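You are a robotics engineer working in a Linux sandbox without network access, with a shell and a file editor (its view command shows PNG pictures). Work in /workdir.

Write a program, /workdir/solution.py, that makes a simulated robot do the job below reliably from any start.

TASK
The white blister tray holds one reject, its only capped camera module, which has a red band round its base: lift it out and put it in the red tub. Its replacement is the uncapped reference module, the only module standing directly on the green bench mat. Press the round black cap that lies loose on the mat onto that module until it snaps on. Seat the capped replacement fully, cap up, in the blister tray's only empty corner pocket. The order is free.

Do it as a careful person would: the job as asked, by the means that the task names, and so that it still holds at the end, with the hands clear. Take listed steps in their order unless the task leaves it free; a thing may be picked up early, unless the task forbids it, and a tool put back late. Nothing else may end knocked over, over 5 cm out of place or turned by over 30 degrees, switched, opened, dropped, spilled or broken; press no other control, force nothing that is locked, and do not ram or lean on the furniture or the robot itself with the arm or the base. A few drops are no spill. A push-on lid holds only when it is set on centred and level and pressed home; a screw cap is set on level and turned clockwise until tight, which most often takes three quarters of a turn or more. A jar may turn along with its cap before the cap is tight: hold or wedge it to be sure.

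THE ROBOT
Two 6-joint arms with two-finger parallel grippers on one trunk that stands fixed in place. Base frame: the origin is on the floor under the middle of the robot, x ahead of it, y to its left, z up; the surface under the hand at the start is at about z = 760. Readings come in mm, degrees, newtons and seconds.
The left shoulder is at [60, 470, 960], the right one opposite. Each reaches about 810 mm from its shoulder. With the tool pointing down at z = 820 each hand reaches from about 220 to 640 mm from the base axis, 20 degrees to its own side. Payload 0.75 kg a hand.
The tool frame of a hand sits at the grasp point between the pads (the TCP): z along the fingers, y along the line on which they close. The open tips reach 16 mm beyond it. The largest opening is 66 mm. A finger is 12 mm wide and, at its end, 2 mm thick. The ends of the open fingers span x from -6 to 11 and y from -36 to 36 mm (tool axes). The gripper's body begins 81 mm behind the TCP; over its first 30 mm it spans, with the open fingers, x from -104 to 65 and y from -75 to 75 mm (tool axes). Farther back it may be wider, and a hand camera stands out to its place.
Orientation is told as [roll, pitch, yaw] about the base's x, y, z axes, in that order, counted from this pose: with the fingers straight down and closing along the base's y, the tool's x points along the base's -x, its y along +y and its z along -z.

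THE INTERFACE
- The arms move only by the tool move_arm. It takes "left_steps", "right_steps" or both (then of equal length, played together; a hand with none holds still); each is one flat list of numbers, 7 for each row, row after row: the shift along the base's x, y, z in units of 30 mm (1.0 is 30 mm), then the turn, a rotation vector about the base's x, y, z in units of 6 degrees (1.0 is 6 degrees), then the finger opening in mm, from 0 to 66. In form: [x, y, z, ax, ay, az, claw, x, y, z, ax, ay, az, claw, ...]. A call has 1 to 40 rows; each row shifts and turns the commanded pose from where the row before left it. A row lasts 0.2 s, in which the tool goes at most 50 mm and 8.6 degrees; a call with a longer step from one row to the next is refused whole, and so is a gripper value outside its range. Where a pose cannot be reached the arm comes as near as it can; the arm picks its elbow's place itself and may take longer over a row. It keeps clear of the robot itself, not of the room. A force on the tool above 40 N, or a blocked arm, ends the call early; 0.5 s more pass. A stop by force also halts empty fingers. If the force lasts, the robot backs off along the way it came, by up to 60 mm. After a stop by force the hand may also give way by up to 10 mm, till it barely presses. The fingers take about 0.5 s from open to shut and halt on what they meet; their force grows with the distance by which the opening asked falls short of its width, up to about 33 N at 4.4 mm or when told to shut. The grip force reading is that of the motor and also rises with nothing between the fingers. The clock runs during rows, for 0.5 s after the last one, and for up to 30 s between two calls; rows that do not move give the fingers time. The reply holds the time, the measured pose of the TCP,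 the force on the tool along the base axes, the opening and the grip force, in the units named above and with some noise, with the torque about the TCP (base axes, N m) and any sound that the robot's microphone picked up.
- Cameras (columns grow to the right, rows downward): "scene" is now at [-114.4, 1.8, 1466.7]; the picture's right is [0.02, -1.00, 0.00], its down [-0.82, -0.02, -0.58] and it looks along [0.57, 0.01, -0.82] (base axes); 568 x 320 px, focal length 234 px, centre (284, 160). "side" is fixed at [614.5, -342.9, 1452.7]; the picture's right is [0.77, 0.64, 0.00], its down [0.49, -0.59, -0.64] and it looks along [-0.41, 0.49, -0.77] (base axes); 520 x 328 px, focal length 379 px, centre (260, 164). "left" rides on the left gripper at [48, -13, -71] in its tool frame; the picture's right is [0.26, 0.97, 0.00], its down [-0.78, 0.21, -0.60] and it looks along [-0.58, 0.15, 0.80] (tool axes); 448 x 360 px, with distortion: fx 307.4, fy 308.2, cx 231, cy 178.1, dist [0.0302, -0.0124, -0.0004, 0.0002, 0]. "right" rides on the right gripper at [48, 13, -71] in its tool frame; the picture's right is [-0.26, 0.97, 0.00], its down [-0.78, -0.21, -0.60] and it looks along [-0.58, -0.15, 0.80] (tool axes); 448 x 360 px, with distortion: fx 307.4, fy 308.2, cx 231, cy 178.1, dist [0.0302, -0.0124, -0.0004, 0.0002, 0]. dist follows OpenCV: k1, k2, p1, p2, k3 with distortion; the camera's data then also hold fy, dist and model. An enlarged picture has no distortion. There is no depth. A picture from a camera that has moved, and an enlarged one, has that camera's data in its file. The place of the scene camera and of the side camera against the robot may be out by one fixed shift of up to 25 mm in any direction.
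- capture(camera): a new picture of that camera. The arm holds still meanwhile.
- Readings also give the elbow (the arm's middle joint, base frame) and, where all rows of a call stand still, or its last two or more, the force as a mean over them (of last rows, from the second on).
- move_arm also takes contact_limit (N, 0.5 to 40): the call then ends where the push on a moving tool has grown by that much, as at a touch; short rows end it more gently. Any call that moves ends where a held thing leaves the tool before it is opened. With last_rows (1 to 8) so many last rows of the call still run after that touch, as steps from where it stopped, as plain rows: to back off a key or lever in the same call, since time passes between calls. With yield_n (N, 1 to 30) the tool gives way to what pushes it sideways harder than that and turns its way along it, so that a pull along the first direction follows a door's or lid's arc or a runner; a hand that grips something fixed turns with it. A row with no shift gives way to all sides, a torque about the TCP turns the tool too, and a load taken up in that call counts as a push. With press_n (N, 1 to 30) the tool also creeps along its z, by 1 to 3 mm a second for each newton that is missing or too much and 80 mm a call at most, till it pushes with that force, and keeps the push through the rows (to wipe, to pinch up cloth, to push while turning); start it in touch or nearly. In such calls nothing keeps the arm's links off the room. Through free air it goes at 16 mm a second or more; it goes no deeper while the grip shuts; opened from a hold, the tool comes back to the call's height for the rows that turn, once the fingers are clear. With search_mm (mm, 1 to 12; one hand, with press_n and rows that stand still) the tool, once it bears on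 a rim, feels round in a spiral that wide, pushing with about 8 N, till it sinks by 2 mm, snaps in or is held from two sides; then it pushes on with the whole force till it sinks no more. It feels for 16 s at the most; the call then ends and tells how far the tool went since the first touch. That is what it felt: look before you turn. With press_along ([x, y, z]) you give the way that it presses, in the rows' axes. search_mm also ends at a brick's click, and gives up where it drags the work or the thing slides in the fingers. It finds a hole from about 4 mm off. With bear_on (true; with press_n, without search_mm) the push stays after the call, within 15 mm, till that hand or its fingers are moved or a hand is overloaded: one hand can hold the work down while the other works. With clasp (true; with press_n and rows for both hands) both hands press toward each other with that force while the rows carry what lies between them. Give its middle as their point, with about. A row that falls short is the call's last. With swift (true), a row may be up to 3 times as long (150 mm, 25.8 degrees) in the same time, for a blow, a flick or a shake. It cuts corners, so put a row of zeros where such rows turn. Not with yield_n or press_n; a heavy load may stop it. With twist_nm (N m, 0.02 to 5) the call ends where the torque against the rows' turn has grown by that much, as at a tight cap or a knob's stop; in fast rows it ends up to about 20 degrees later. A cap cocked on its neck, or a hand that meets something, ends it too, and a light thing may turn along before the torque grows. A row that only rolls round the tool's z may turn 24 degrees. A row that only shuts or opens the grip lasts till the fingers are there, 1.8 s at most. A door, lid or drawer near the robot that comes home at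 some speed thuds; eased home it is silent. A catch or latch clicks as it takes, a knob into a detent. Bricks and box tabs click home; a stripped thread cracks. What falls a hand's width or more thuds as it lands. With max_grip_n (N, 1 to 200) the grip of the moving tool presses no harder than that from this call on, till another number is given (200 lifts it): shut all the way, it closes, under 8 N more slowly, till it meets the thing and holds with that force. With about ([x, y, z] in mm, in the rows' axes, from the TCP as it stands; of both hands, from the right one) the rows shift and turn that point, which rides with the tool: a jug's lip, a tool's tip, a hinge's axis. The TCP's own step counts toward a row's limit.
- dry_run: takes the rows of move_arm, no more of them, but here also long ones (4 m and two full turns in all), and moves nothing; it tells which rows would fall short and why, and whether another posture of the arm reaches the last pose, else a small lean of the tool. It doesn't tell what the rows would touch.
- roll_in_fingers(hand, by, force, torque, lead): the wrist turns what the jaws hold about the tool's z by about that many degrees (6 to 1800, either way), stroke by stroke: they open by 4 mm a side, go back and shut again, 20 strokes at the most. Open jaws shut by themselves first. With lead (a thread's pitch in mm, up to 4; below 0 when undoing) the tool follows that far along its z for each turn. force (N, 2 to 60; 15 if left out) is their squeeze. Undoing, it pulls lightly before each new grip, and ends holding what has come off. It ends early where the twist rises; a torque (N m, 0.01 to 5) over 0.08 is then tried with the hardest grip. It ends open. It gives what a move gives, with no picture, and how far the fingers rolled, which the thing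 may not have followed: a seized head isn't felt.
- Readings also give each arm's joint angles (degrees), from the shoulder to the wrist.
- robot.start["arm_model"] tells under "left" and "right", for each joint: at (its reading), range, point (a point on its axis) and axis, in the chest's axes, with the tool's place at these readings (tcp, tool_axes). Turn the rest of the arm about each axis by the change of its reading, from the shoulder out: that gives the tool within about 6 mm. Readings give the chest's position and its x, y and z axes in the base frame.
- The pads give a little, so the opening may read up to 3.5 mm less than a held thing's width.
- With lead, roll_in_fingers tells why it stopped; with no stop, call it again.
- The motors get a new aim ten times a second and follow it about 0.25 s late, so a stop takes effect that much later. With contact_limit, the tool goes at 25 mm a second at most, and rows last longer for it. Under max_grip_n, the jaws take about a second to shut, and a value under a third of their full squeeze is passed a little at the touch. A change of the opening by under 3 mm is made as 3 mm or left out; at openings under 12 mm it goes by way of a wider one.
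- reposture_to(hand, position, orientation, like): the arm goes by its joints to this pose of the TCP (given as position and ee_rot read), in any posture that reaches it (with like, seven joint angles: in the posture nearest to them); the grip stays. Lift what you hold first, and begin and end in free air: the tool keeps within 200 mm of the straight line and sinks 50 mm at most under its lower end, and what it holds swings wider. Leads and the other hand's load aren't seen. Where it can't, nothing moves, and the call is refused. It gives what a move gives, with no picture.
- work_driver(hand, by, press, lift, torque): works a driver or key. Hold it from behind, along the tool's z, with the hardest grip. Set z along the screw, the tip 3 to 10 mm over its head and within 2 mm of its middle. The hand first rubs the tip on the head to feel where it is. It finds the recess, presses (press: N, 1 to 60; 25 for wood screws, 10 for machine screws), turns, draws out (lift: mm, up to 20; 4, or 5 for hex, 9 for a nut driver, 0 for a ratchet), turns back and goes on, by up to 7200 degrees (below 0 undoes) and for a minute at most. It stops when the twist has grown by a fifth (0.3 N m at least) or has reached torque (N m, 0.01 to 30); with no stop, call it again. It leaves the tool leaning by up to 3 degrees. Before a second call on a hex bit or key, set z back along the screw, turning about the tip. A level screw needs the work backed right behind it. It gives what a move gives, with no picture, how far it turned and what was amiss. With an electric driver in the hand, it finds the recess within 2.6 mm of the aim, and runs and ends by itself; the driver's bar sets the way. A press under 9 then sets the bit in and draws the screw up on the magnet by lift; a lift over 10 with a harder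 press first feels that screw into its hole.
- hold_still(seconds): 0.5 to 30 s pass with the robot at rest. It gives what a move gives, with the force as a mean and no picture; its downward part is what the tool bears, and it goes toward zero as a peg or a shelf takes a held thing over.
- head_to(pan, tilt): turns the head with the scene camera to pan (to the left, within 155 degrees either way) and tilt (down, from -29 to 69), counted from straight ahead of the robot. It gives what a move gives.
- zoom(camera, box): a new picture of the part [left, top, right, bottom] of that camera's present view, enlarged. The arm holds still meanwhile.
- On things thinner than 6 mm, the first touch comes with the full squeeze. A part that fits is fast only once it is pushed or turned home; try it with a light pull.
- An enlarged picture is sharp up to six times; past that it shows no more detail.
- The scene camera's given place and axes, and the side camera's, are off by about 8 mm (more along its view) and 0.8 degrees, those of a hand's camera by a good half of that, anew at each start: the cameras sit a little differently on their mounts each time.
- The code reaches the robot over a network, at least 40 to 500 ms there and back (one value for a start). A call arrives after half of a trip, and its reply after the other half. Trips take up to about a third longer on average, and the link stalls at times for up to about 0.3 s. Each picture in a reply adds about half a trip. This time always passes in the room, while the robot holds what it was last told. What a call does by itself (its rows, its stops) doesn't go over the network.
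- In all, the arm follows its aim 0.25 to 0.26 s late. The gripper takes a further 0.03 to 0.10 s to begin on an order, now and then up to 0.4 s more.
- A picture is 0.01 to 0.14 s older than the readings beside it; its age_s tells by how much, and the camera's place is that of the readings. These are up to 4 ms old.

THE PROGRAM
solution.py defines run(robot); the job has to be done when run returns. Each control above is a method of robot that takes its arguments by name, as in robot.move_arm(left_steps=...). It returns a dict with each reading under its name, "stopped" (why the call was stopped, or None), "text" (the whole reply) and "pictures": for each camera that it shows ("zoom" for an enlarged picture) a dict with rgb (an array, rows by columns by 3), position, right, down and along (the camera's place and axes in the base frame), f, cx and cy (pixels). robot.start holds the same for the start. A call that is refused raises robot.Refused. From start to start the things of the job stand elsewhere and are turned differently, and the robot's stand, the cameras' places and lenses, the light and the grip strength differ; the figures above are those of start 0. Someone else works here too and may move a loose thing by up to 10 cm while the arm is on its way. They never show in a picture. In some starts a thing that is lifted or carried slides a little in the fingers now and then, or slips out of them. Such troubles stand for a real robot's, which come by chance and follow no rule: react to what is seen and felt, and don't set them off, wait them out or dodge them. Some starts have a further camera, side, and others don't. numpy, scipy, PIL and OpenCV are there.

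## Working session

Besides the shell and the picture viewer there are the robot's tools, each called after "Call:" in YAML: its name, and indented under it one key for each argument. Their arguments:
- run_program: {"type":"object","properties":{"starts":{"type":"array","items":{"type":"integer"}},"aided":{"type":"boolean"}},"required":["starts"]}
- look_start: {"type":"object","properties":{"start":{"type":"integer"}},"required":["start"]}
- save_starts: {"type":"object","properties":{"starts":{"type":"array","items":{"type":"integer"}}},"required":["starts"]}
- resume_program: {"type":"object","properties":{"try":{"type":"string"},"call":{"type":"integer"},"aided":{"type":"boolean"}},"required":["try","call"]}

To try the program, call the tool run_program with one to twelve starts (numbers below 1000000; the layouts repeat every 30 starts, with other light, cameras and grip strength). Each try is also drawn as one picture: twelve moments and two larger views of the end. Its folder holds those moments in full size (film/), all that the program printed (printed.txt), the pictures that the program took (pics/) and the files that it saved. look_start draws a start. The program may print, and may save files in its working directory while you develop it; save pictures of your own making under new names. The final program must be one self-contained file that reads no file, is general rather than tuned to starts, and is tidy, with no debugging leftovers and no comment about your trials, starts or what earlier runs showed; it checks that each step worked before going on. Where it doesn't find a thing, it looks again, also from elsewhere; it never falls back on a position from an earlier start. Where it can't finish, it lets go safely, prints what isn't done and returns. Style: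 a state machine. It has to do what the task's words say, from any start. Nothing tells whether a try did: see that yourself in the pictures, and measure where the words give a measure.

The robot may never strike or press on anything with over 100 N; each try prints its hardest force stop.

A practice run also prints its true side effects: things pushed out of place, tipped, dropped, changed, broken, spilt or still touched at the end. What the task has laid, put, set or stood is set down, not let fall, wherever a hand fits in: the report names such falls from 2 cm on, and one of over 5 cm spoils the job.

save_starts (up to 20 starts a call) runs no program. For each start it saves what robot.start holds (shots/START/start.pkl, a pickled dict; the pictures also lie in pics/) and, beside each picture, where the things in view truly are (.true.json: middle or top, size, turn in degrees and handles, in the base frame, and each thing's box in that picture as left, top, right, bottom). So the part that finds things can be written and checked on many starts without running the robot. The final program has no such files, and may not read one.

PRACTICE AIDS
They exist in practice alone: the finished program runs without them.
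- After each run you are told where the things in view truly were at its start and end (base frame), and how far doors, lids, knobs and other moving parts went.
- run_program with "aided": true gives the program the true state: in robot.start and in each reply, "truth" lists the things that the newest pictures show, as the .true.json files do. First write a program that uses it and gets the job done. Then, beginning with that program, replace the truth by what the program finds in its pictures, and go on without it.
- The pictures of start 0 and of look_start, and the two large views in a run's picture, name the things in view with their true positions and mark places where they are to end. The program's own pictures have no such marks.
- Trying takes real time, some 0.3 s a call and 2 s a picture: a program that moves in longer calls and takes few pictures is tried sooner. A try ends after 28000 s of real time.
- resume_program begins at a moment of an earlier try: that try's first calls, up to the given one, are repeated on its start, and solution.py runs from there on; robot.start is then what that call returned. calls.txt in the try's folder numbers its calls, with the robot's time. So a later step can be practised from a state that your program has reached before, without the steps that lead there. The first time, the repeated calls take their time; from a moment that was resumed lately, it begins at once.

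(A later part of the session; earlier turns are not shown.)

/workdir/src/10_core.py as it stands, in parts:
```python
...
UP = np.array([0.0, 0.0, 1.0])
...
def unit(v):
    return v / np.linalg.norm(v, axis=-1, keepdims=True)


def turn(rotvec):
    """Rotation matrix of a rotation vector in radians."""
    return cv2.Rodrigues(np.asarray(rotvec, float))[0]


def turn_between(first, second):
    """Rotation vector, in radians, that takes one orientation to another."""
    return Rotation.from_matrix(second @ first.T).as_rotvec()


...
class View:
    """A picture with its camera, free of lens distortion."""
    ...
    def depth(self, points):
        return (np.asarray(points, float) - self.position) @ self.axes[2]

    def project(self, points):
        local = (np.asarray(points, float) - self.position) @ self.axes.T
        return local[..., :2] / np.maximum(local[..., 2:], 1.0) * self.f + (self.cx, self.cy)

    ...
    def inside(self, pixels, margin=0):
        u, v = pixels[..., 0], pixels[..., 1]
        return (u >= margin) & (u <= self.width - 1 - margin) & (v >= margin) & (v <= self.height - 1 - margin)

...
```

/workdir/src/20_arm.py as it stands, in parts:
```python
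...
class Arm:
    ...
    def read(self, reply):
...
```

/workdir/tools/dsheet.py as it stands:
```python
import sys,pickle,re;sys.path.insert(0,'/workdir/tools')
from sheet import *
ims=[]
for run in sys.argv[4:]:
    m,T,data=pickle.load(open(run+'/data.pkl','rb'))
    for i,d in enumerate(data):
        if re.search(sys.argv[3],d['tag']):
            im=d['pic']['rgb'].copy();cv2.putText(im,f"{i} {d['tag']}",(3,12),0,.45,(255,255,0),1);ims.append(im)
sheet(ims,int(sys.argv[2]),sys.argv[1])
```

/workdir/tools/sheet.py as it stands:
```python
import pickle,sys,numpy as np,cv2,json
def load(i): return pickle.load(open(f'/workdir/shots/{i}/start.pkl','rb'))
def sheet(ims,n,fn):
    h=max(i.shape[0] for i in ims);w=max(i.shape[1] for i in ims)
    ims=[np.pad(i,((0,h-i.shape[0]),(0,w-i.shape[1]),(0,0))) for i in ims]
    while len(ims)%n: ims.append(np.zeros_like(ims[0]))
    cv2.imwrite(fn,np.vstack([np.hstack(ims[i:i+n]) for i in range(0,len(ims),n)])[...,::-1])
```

View /workdir/tmp/a.png

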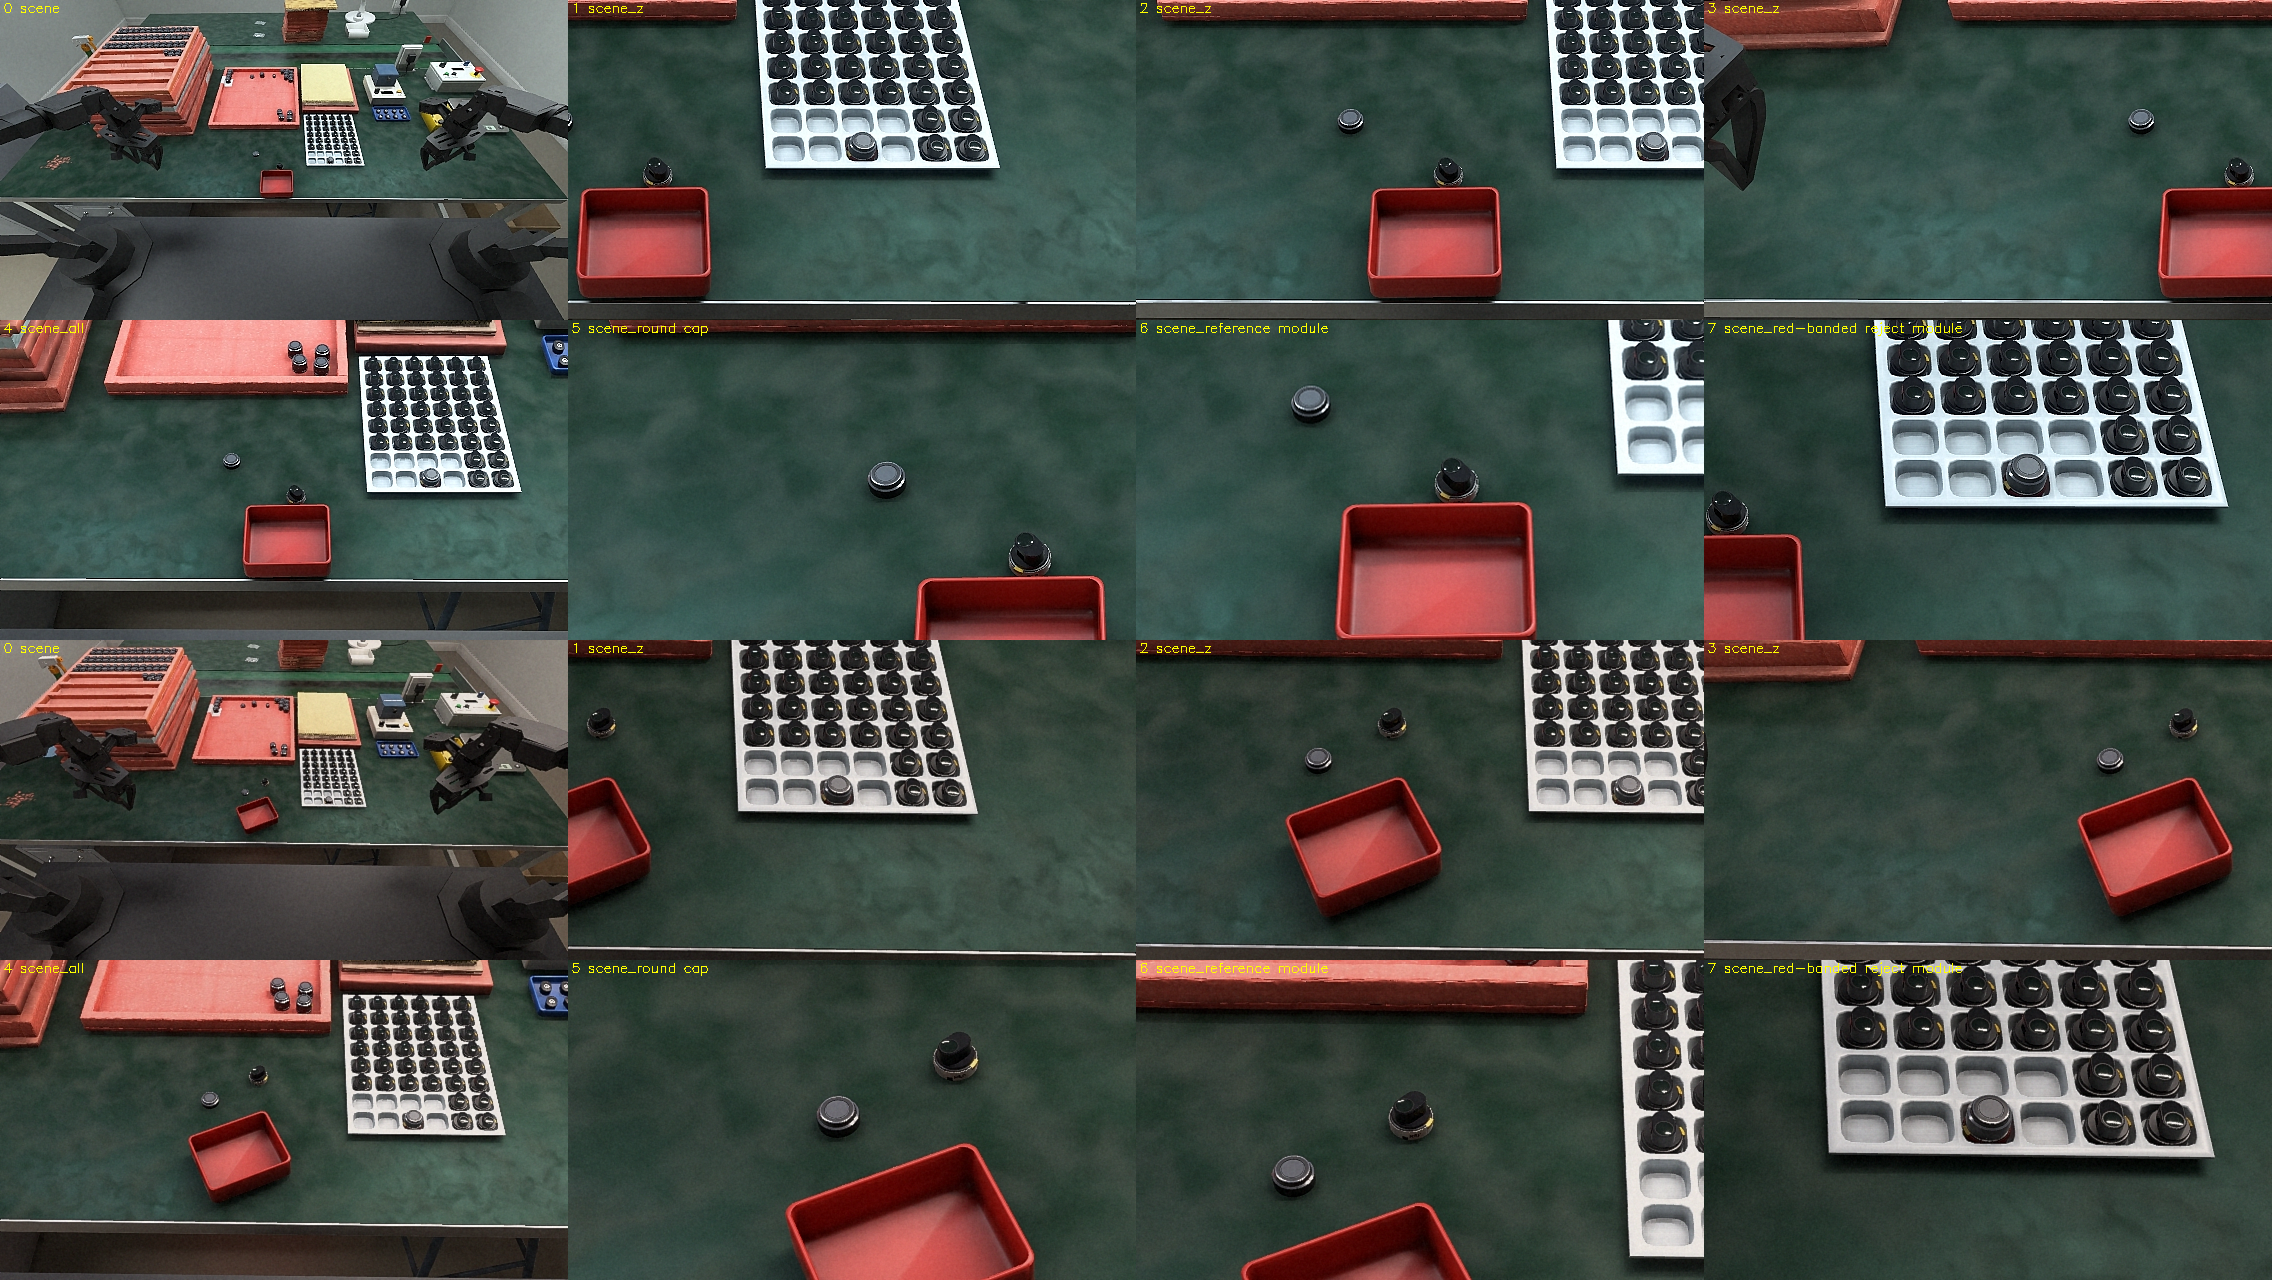

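View /workdir/tmp/b.png

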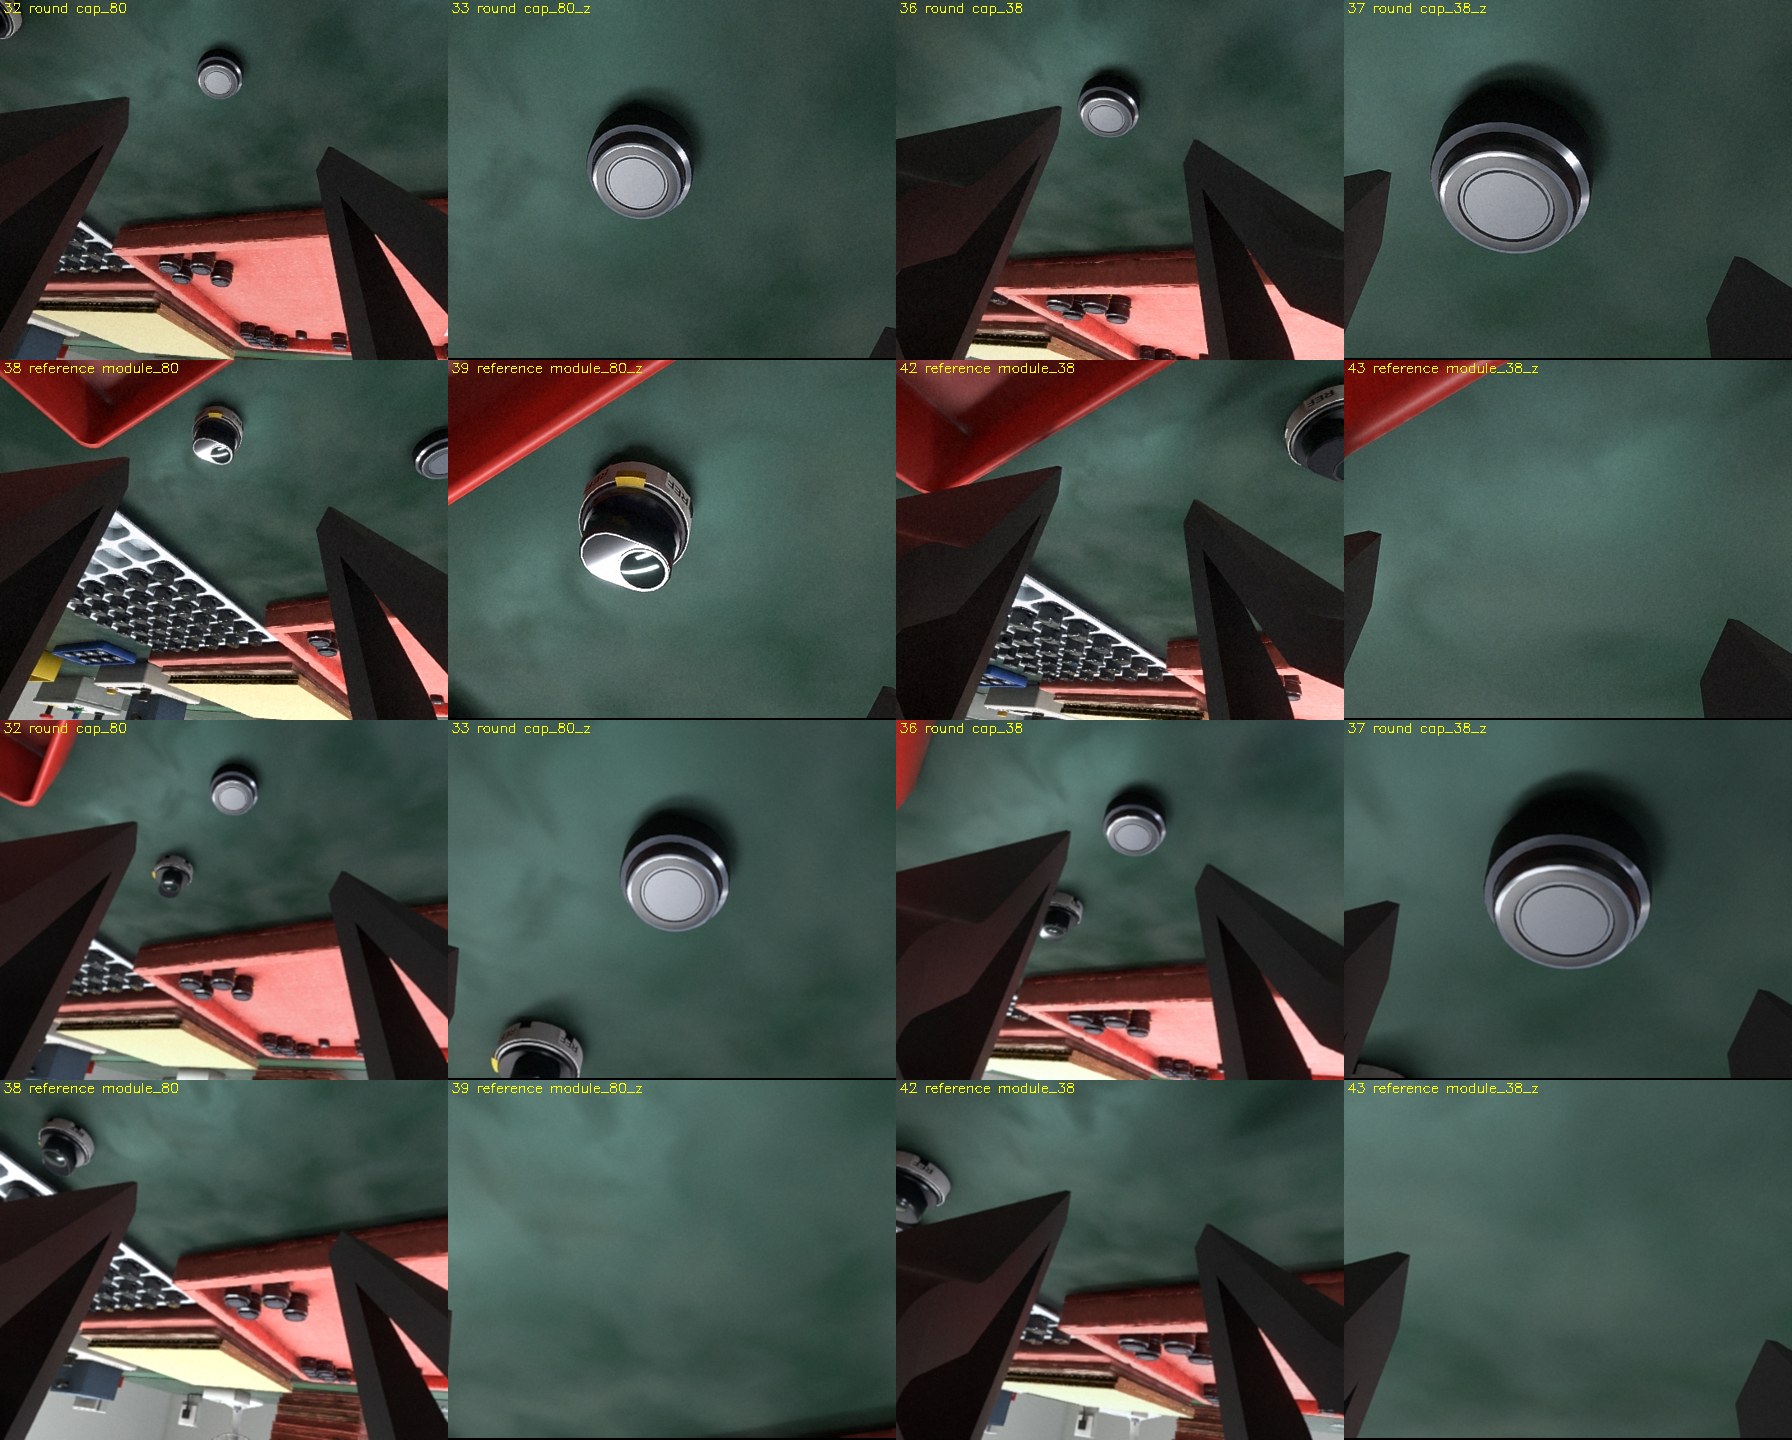

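View /workdir/tmp/c.png

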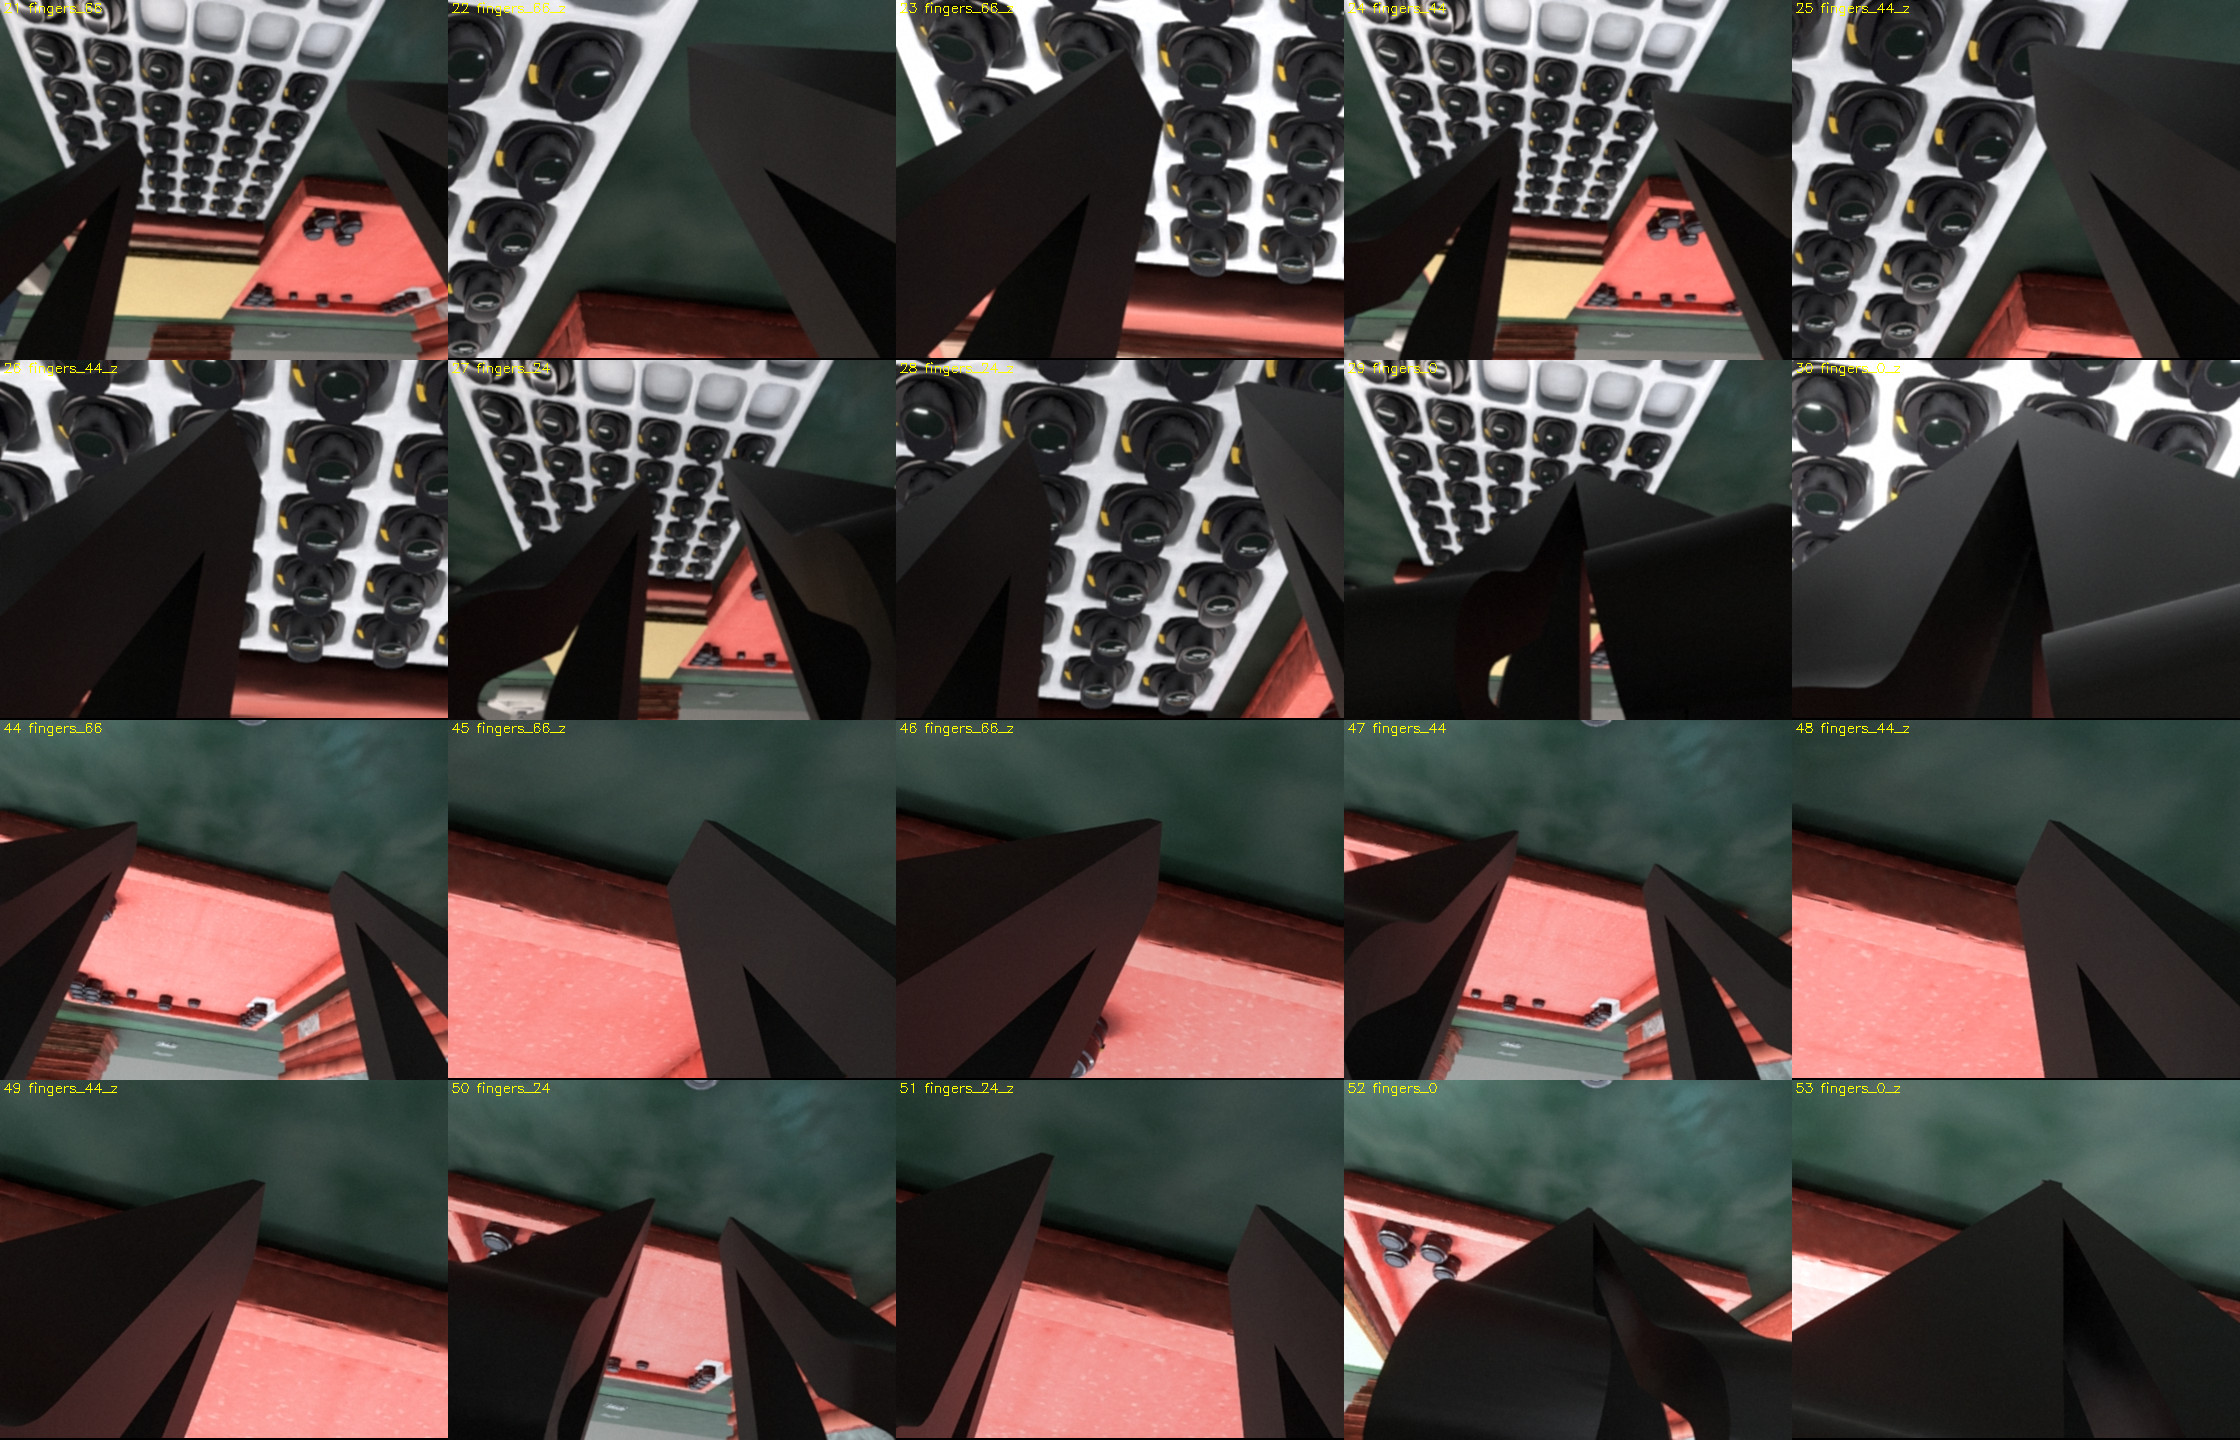

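```bash
cd /workdir; cat > tmp/g1.py <<'E'
import sys,pickle,json,glob
exec(open('src/10_core.py').read())
np.set_printoptions(precision=2,suppress=True,linewidth=200)
pts=set()
for i in range(20):
    for f in glob.glob(f'shots/{i}/pics/*.true.json'):
        th=json.load(open(f))['things'];o=[t for t in th if 'pocket' in t['name']][0]['top']
        for t in th:
            if t['name']=='camera module': pts.add((t['centre'][0]-o[0],t['centre'][1]-o[1],t['centre'][2]))
for r in ('005_start0','005_start3'):
    m,T,data=pickle.load(open(f'runs/{r}/data.pkl','rb'))
    for d in data:
        for t in d['r']['truth']:
            if t['name']=='camera module': pts.add((t['centre'][0]-432,t['centre'][1]+86,t['centre'][2]))
P=np.array(sorted(pts));P=P[(P[:,2]==771)&(P[:,1]<5)&(P[:,1]>-180)];print(len(P))
for k in (0,1):
    n=np.round(P[:,k]/33.7);print(np.polyfit(n,P[:,k],1),n.min(),n.max())
m,T,data=pickle.load(open('runs/005_start0/data.pkl','rb'))
print([(i,d['tag']) for i,d in enumerate(data)][8:22])
v=View(data[4]['pic'])
cv2.imwrite('tmp/a.png',cv2.resize(np.hstack([View(data[i]['pic']).rgb for i in (8,21)]),None,fx=2,fy=2,interpolation=cv2.INTER_CUBIC)[...,::-1])
E
python3 tmp/g1.py; python3 tools/dsheet.py tmp/b.png 4 '^(red|fourth).*(80|38)' runs/005_start0 runs/005_start3
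```

```text
21
[33.87 -0.27] 0.0 5.0
[33.66 -0.1 ] -5.0 0.0
[(8, 'red-banded reject module_far'), (9, 'red-banded reject module_80'), (10, 'red-banded reject module_80_z'), (11, 'red-banded reject module_50'), (12, 'red-banded reject module_50_z'), (13, 'red-banded reject module_38'), (14, 'red-banded reject module_38_z'), (15, 'fourth end pocket_80'), (16, 'fourth end pocket_80_z'), (17, 'fourth end pocket_50'), (18, 'fourth end pocket_50_z'), (19, 'fourth end pocket_38'), (20, 'fourth end pocket_38_z'), (21, 'fingers_66')]
```

View /workdir/tmp/a.png

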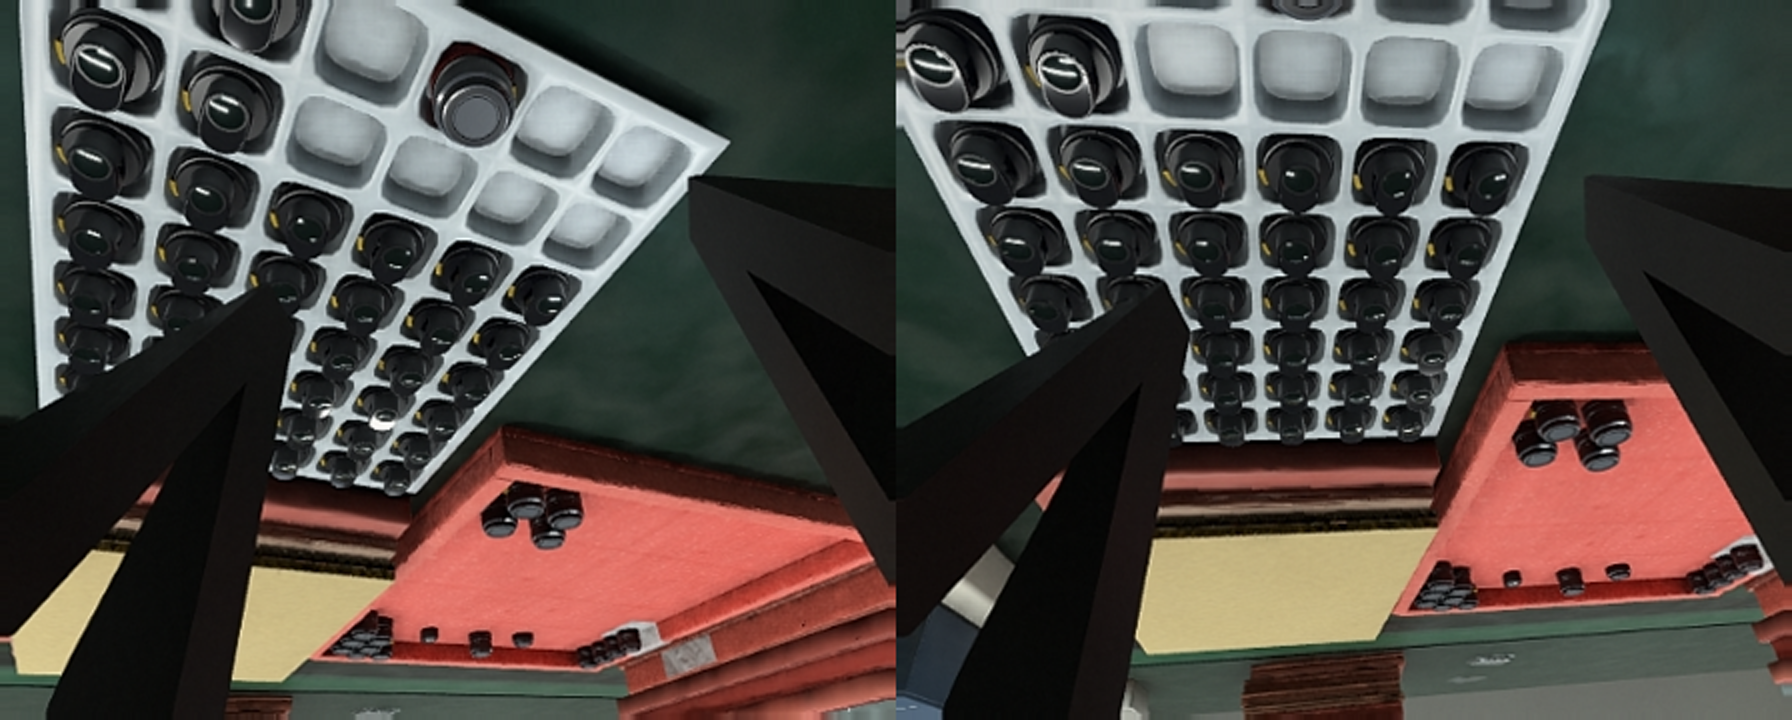

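View /workdir/tmp/b.png

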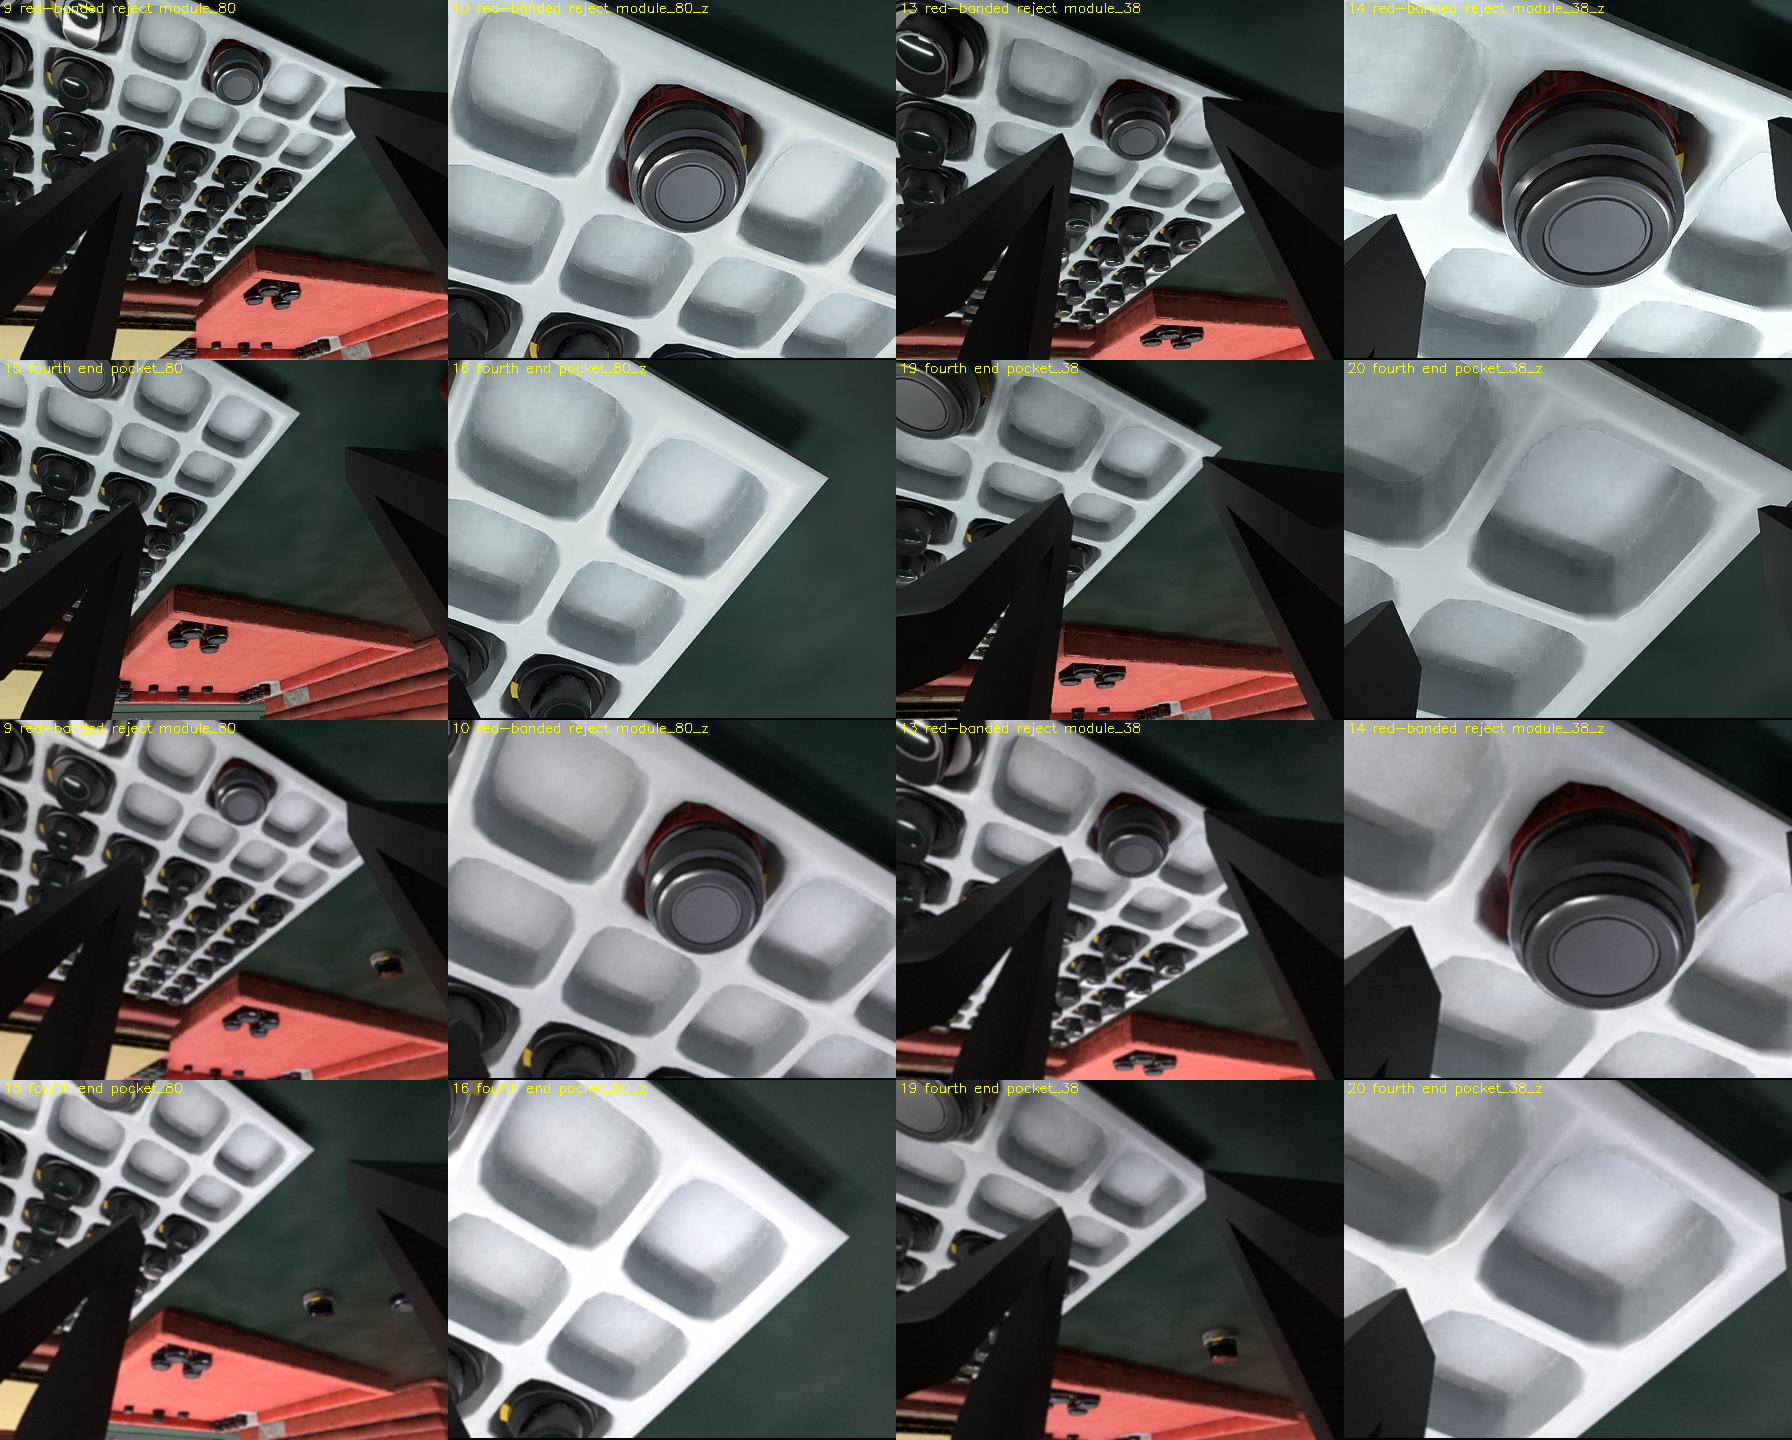

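```bash
cd /workdir; cat > src/30_fit.py <<'E'

# ---------------------------------------------------------------------------
# Fitting edge models to pictures
# ---------------------------------------------------------------------------

class Pose:
    """Place and axes of a thing; its third axis points up."""

    def __init__(self, origin, axes=None):
        self.origin = np.array(origin, float)
        self.axes = np.eye(3) if axes is None else axes

    @property
    def up(self):
        return self.axes[:, 2]

    def to_world(self, points):
        return np.asarray(points, float) @ self.axes.T + self.origin

    def to_local(self, points):
        return (np.asarray(points, float) - self.origin) @ self.axes


class Edges:
    """Edge points of a model. Sign is +1 where the picture brightens along `across`, -1 where it
    darkens and 0 where either may be."""

    def __init__(self, points, along, across, sign=0):
        self.points = np.asarray(points, float).reshape(-1, 3)
        self.along = np.broadcast_to(along, self.points.shape).astype(float)
        self.across = np.broadcast_to(across, self.points.shape).astype(float)
        self.sign = np.broadcast_to(sign, len(self.points)).astype(float)

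    def __getitem__(self, keep):
        return Edges(self.points[keep], self.along[keep], self.across[keep], self.sign[keep])

    @staticmethod
    def join(parts):
        return Edges(*(np.concatenate([getattr(p, k) for p in parts]) for k in ("points", "along", "across", "sign")))

    @staticmethod
    def line(start, end, across, sign, spacing):
        start, end = np.array(start, float), np.array(end, float)
        count = max(2, int(np.linalg.norm(end - start) / spacing) + 1)
        return Edges(np.linspace(start, end, count), unit(end - start), across, sign)

    @staticmethod
    def circle(radius, z, sign=0, count=72):
        angles = np.arange(count) * 2 * math.pi / count
        out = np.c_[np.cos(angles), np.sin(angles), np.zeros(count)]
        return Edges(out * radius + UP * z, np.cross(UP, out), out, sign)


def sample(image, pixels):
    flat = pixels.reshape(-1, 2).astype(np.float32)
    pad = -len(flat) % 512
    grid = np.pad(flat, ((0, pad), (0, 0))).reshape(-1, 512, 2)
    values = cv2.remap(image, grid, None, cv2.INTER_LINEAR, borderMode=cv2.BORDER_REPLICATE)
    return values.reshape(-1, *image.shape[2:])[:len(flat)].reshape(*pixels.shape[:-1], *image.shape[2:])


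def smooth(image, sigma):
    return cv2.GaussianBlur(image.astype(np.float32), (0, 0), sigma)


def brightness(view, sigma=0.7):
    return smooth(view.rgb.astype(np.float32).mean(2), sigma)


def trace(view, pose, edges):
    """Pixels of the edge points and the picture's directions across them."""
    points = pose.to_world(edges.points)
    pixels = view.project(points)
    along = unit(view.project(points + 0.05 * edges.along @ pose.axes.T) - pixels + 1e-12)
    normals = np.c_[along[:, 1], -along[:, 0]]
    across = view.project(points + 0.05 * edges.across @ pose.axes.T) - pixels
    return points, pixels, normals * np.where((normals * across).sum(1) < 0, -1, 1)[:, None]


def slopes(image, pixels, normals, offsets):
    """Change of the image along the normals, at the offsets from each pixel."""
    along = np.c_[-normals[:, 1], normals[:, 0]]
    spots = pixels[:, None] + normals[:, None] * offsets[None, :, None]
    return sum(sample(image, spots + 0.75 * normals[:, None] + k * along[:, None])
               - sample(image, spots - 0.75 * normals[:, None] + k * along[:, None]) for k in (-1.2, 0, 1.2)) / 4.5


def fit_edges(view, image, model, pose, reaches, shift_sd, turn_sd, floor=1.0, prior=None):
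    """Refines a pose so that model(pose), a set of Edges, lies on the image's edges.

    Each pass searches `reach` mm to either side. The pose is held near the prior by the standard
    deviations in mm and, about its own axes, in degrees. Returns the pose and the share of edge
    points that found their edge."""
    prior = prior or pose
    stiffness = 1 / np.r_[np.broadcast_to(shift_sd, 3), np.radians(np.broadcast_to(turn_sd, 3))]
    share = 0.0
    for reach in reaches:
        edges = model(pose)
        points, pixels, normals = trace(view, pose, edges)
        keep = view.inside(pixels, 3) & (view.depth(points) > 20)
        if keep.sum() < 12:
            return pose, 0.0
        edges, points, pixels, normals = edges[keep], points[keep], pixels[keep], normals[keep]
        scale = view.f / view.depth(points)
        span = np.clip(reach * scale, 1.5, 40)
        offsets = np.arange(-int(2 * span.max()) - 1, int(2 * span.max()) + 2) / 2
        slope = slopes(image, pixels, normals, offsets)
        slope = np.where(edges.sign[:, None] == 0, np.abs(slope), slope * edges.sign[:, None])
        peak = np.zeros_like(slope, bool)
        peak[:, 1:-1] = (slope[:, 1:-1] >= slope[:, :-2]) & (slope[:, 1:-1] > slope[:, 2:]) & (slope[:, 1:-1] > floor)
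        near = np.abs(offsets) / span[:, None]
        merit = np.where(peak & (near <= 1), np.sqrt(np.maximum(slope, 0)) * np.exp(-near ** 2), 0)
        best = np.clip(merit.argmax(1), 1, len(offsets) - 2)
        found = merit.max(1) > 0
        low, mid, high = (slope[np.arange(len(best)), best + k] for k in (-1, 0, 1))
        bend = np.minimum(low - 2 * mid + high, -1e-6)
        targets = pixels + normals * (offsets[best] + np.clip(0.25 * (low - high) / bend, -0.25, 0.25))[:, None]
        trust = found * np.clip(mid / (3 * floor), 0, 1)
        for _ in range(4):
            points = pose.to_world(edges.points)
            now = view.project(points)
            miss = ((targets - now) * normals).sum(1)
            pull = (normals @ view.axes[:2] * view.f
                    - (normals * (now - (view.cx, view.cy))).sum(1)[:, None] * view.axes[2]) / view.depth(points)[:, None]
            jacobian = np.c_[pull, np.cross(points - pose.origin, pull)] @ np.kron(np.eye(2), pose.axes)
            weight = trust / (1 + (miss / np.maximum(0.3 * span, 0.5)) ** 2) ** 2
            drift = np.r_[prior.origin - pose.origin, turn_between(pose.axes, prior.axes)] @ np.kron(np.eye(2), pose.axes)
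            step = np.linalg.solve(jacobian.T @ (jacobian * weight[:, None]) + np.diag(stiffness ** 2),
                                   jacobian.T @ (weight * miss) + stiffness ** 2 * drift)
            pose = Pose(pose.origin + pose.axes @ step[:3], pose.axes @ turn(step[3:]))
        share = float(np.mean(found & (np.abs(miss) < np.maximum(1.0, 0.2 * scale))))
    return pose, share

E
cat > tools/dev.py <<'E'
import sys,pickle,json,glob,os
for f in sorted(glob.glob('/workdir/src/*.py')): exec(compile(open(f).read(),f,'exec'))
np.set_printoptions(precision=2,suppress=True,linewidth=200)
sys.path.insert(0,'/workdir/tools')
from sheet import sheet
def draw(view,pose,edges,sc=2,im=None,col=(255,255,0),gain=1):
    if im is None: im=cv2.resize(np.clip(255*(view.rgb/255.)**(1/gain),0,255).astype(np.uint8),None,fx=sc,fy=sc,interpolation=cv2.INTER_CUBIC)
    if edges is None: return im
    for u,v in view.project(pose.to_world(edges.points)):
        if abs(u)<3000 and abs(v)<3000: cv2.circle(im,(int(round(((u+.5)*sc-.5)*8)),int(round(((v+.5)*sc-.5)*8))),6,col,-1,cv2.LINE_AA,3)
    return im
def label(im,t): cv2.putText(im,t,(3,14),0,.5,(0,255,255),1);return im
def filepic(fn):
    p=json.load(open(fn[:-4]+'.json'));p['rgb']=cv2.imread(fn)[...,::-1].copy();return p
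def rectify(view,pose,x0,x1,y0,y1,res,z=0):
    X,Y=np.meshgrid(np.arange(x0,x1,res),np.arange(y0,y1,res),indexing='ij')
    return sample(view.rgb,view.project(pose.to_world(np.stack([X,Y,np.full_like(X,z)],-1))))
E
cat > tmp/g2.py <<'E'
exec(open('tools/dev.py').read())
px,py=33.83,33.66
def tray(mx,my,hx,hy,outer=True,rims=True):
    A,B=3.5*px+mx,2.5*py+my;E=[]
    if outer:
        for s in (1,-1):
            E+=[Edges.line([s*A,-B+3,0],[s*A,B-3,0],[s,0,0],-1,2),Edges.line([-A+3,s*B,0],[A-3,s*B,0],[0,s,0],-1,2)]
    if rims:
        for i in range(8):
            for j in range(6):
                c=np.array([(i-3.5)*px,(j-2.5)*py,0])
                for s in (1,-1):
                    E+=[Edges.line(c+[s*hx,-6,0],c+[s*hx,6,0],[s,0,0],1,3),Edges.line(c+[-6,s*hy,0],c+[6,s*hy,0],[0,s,0],1,3)]
    return Edges.join(E)
m,T,data=pickle.load(open('runs/005_start0/data.pkl','rb'))
P0=Pose([432+3.5*px,-86-2.5*py,770])
ims=[]
for v in [View(filepic('runs/002_start0/pics/006_right.png')),View(data[8]['pic']),View(data[15]['pic']),View(data[16]['pic'])]:
    E=tray(21,20,14.5,14.5,rims=False)
    p,s=fit_edges(v,brightness(v),lambda p:E,P0,[15,10,6,4],20,5,floor=8)
    E=tray(21,20,14.5,14.5)
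    p,s=fit_edges(v,brightness(v),lambda p:E,p,[3,2,1.5,1,1],20,5,floor=2)
    print(p.origin-P0.origin,np.degrees(turn_between(np.eye(3),p.axes)),s)
    ims.append(draw(v,p,E))
sheet(ims,2,'tmp/a.png')
v=View(filepic('runs/002_start0/pics/013_zoom.png'))
E
python3 tmp/g2.py
```

```text
[-1.8   2.86  2.81] [-0.32  0.23  0.1 ] 0.5406182602444285
[-3.64  0.94  5.26] [-0.33 -0.44 -0.04] 0.4641509433962264
[-4.93  0.63  5.47] [ 0.66 -1.07 -0.34] 0.36605890603085556
[-3.97  2.41  1.66] [1.21 0.51 0.51] 0.6329113924050633
```

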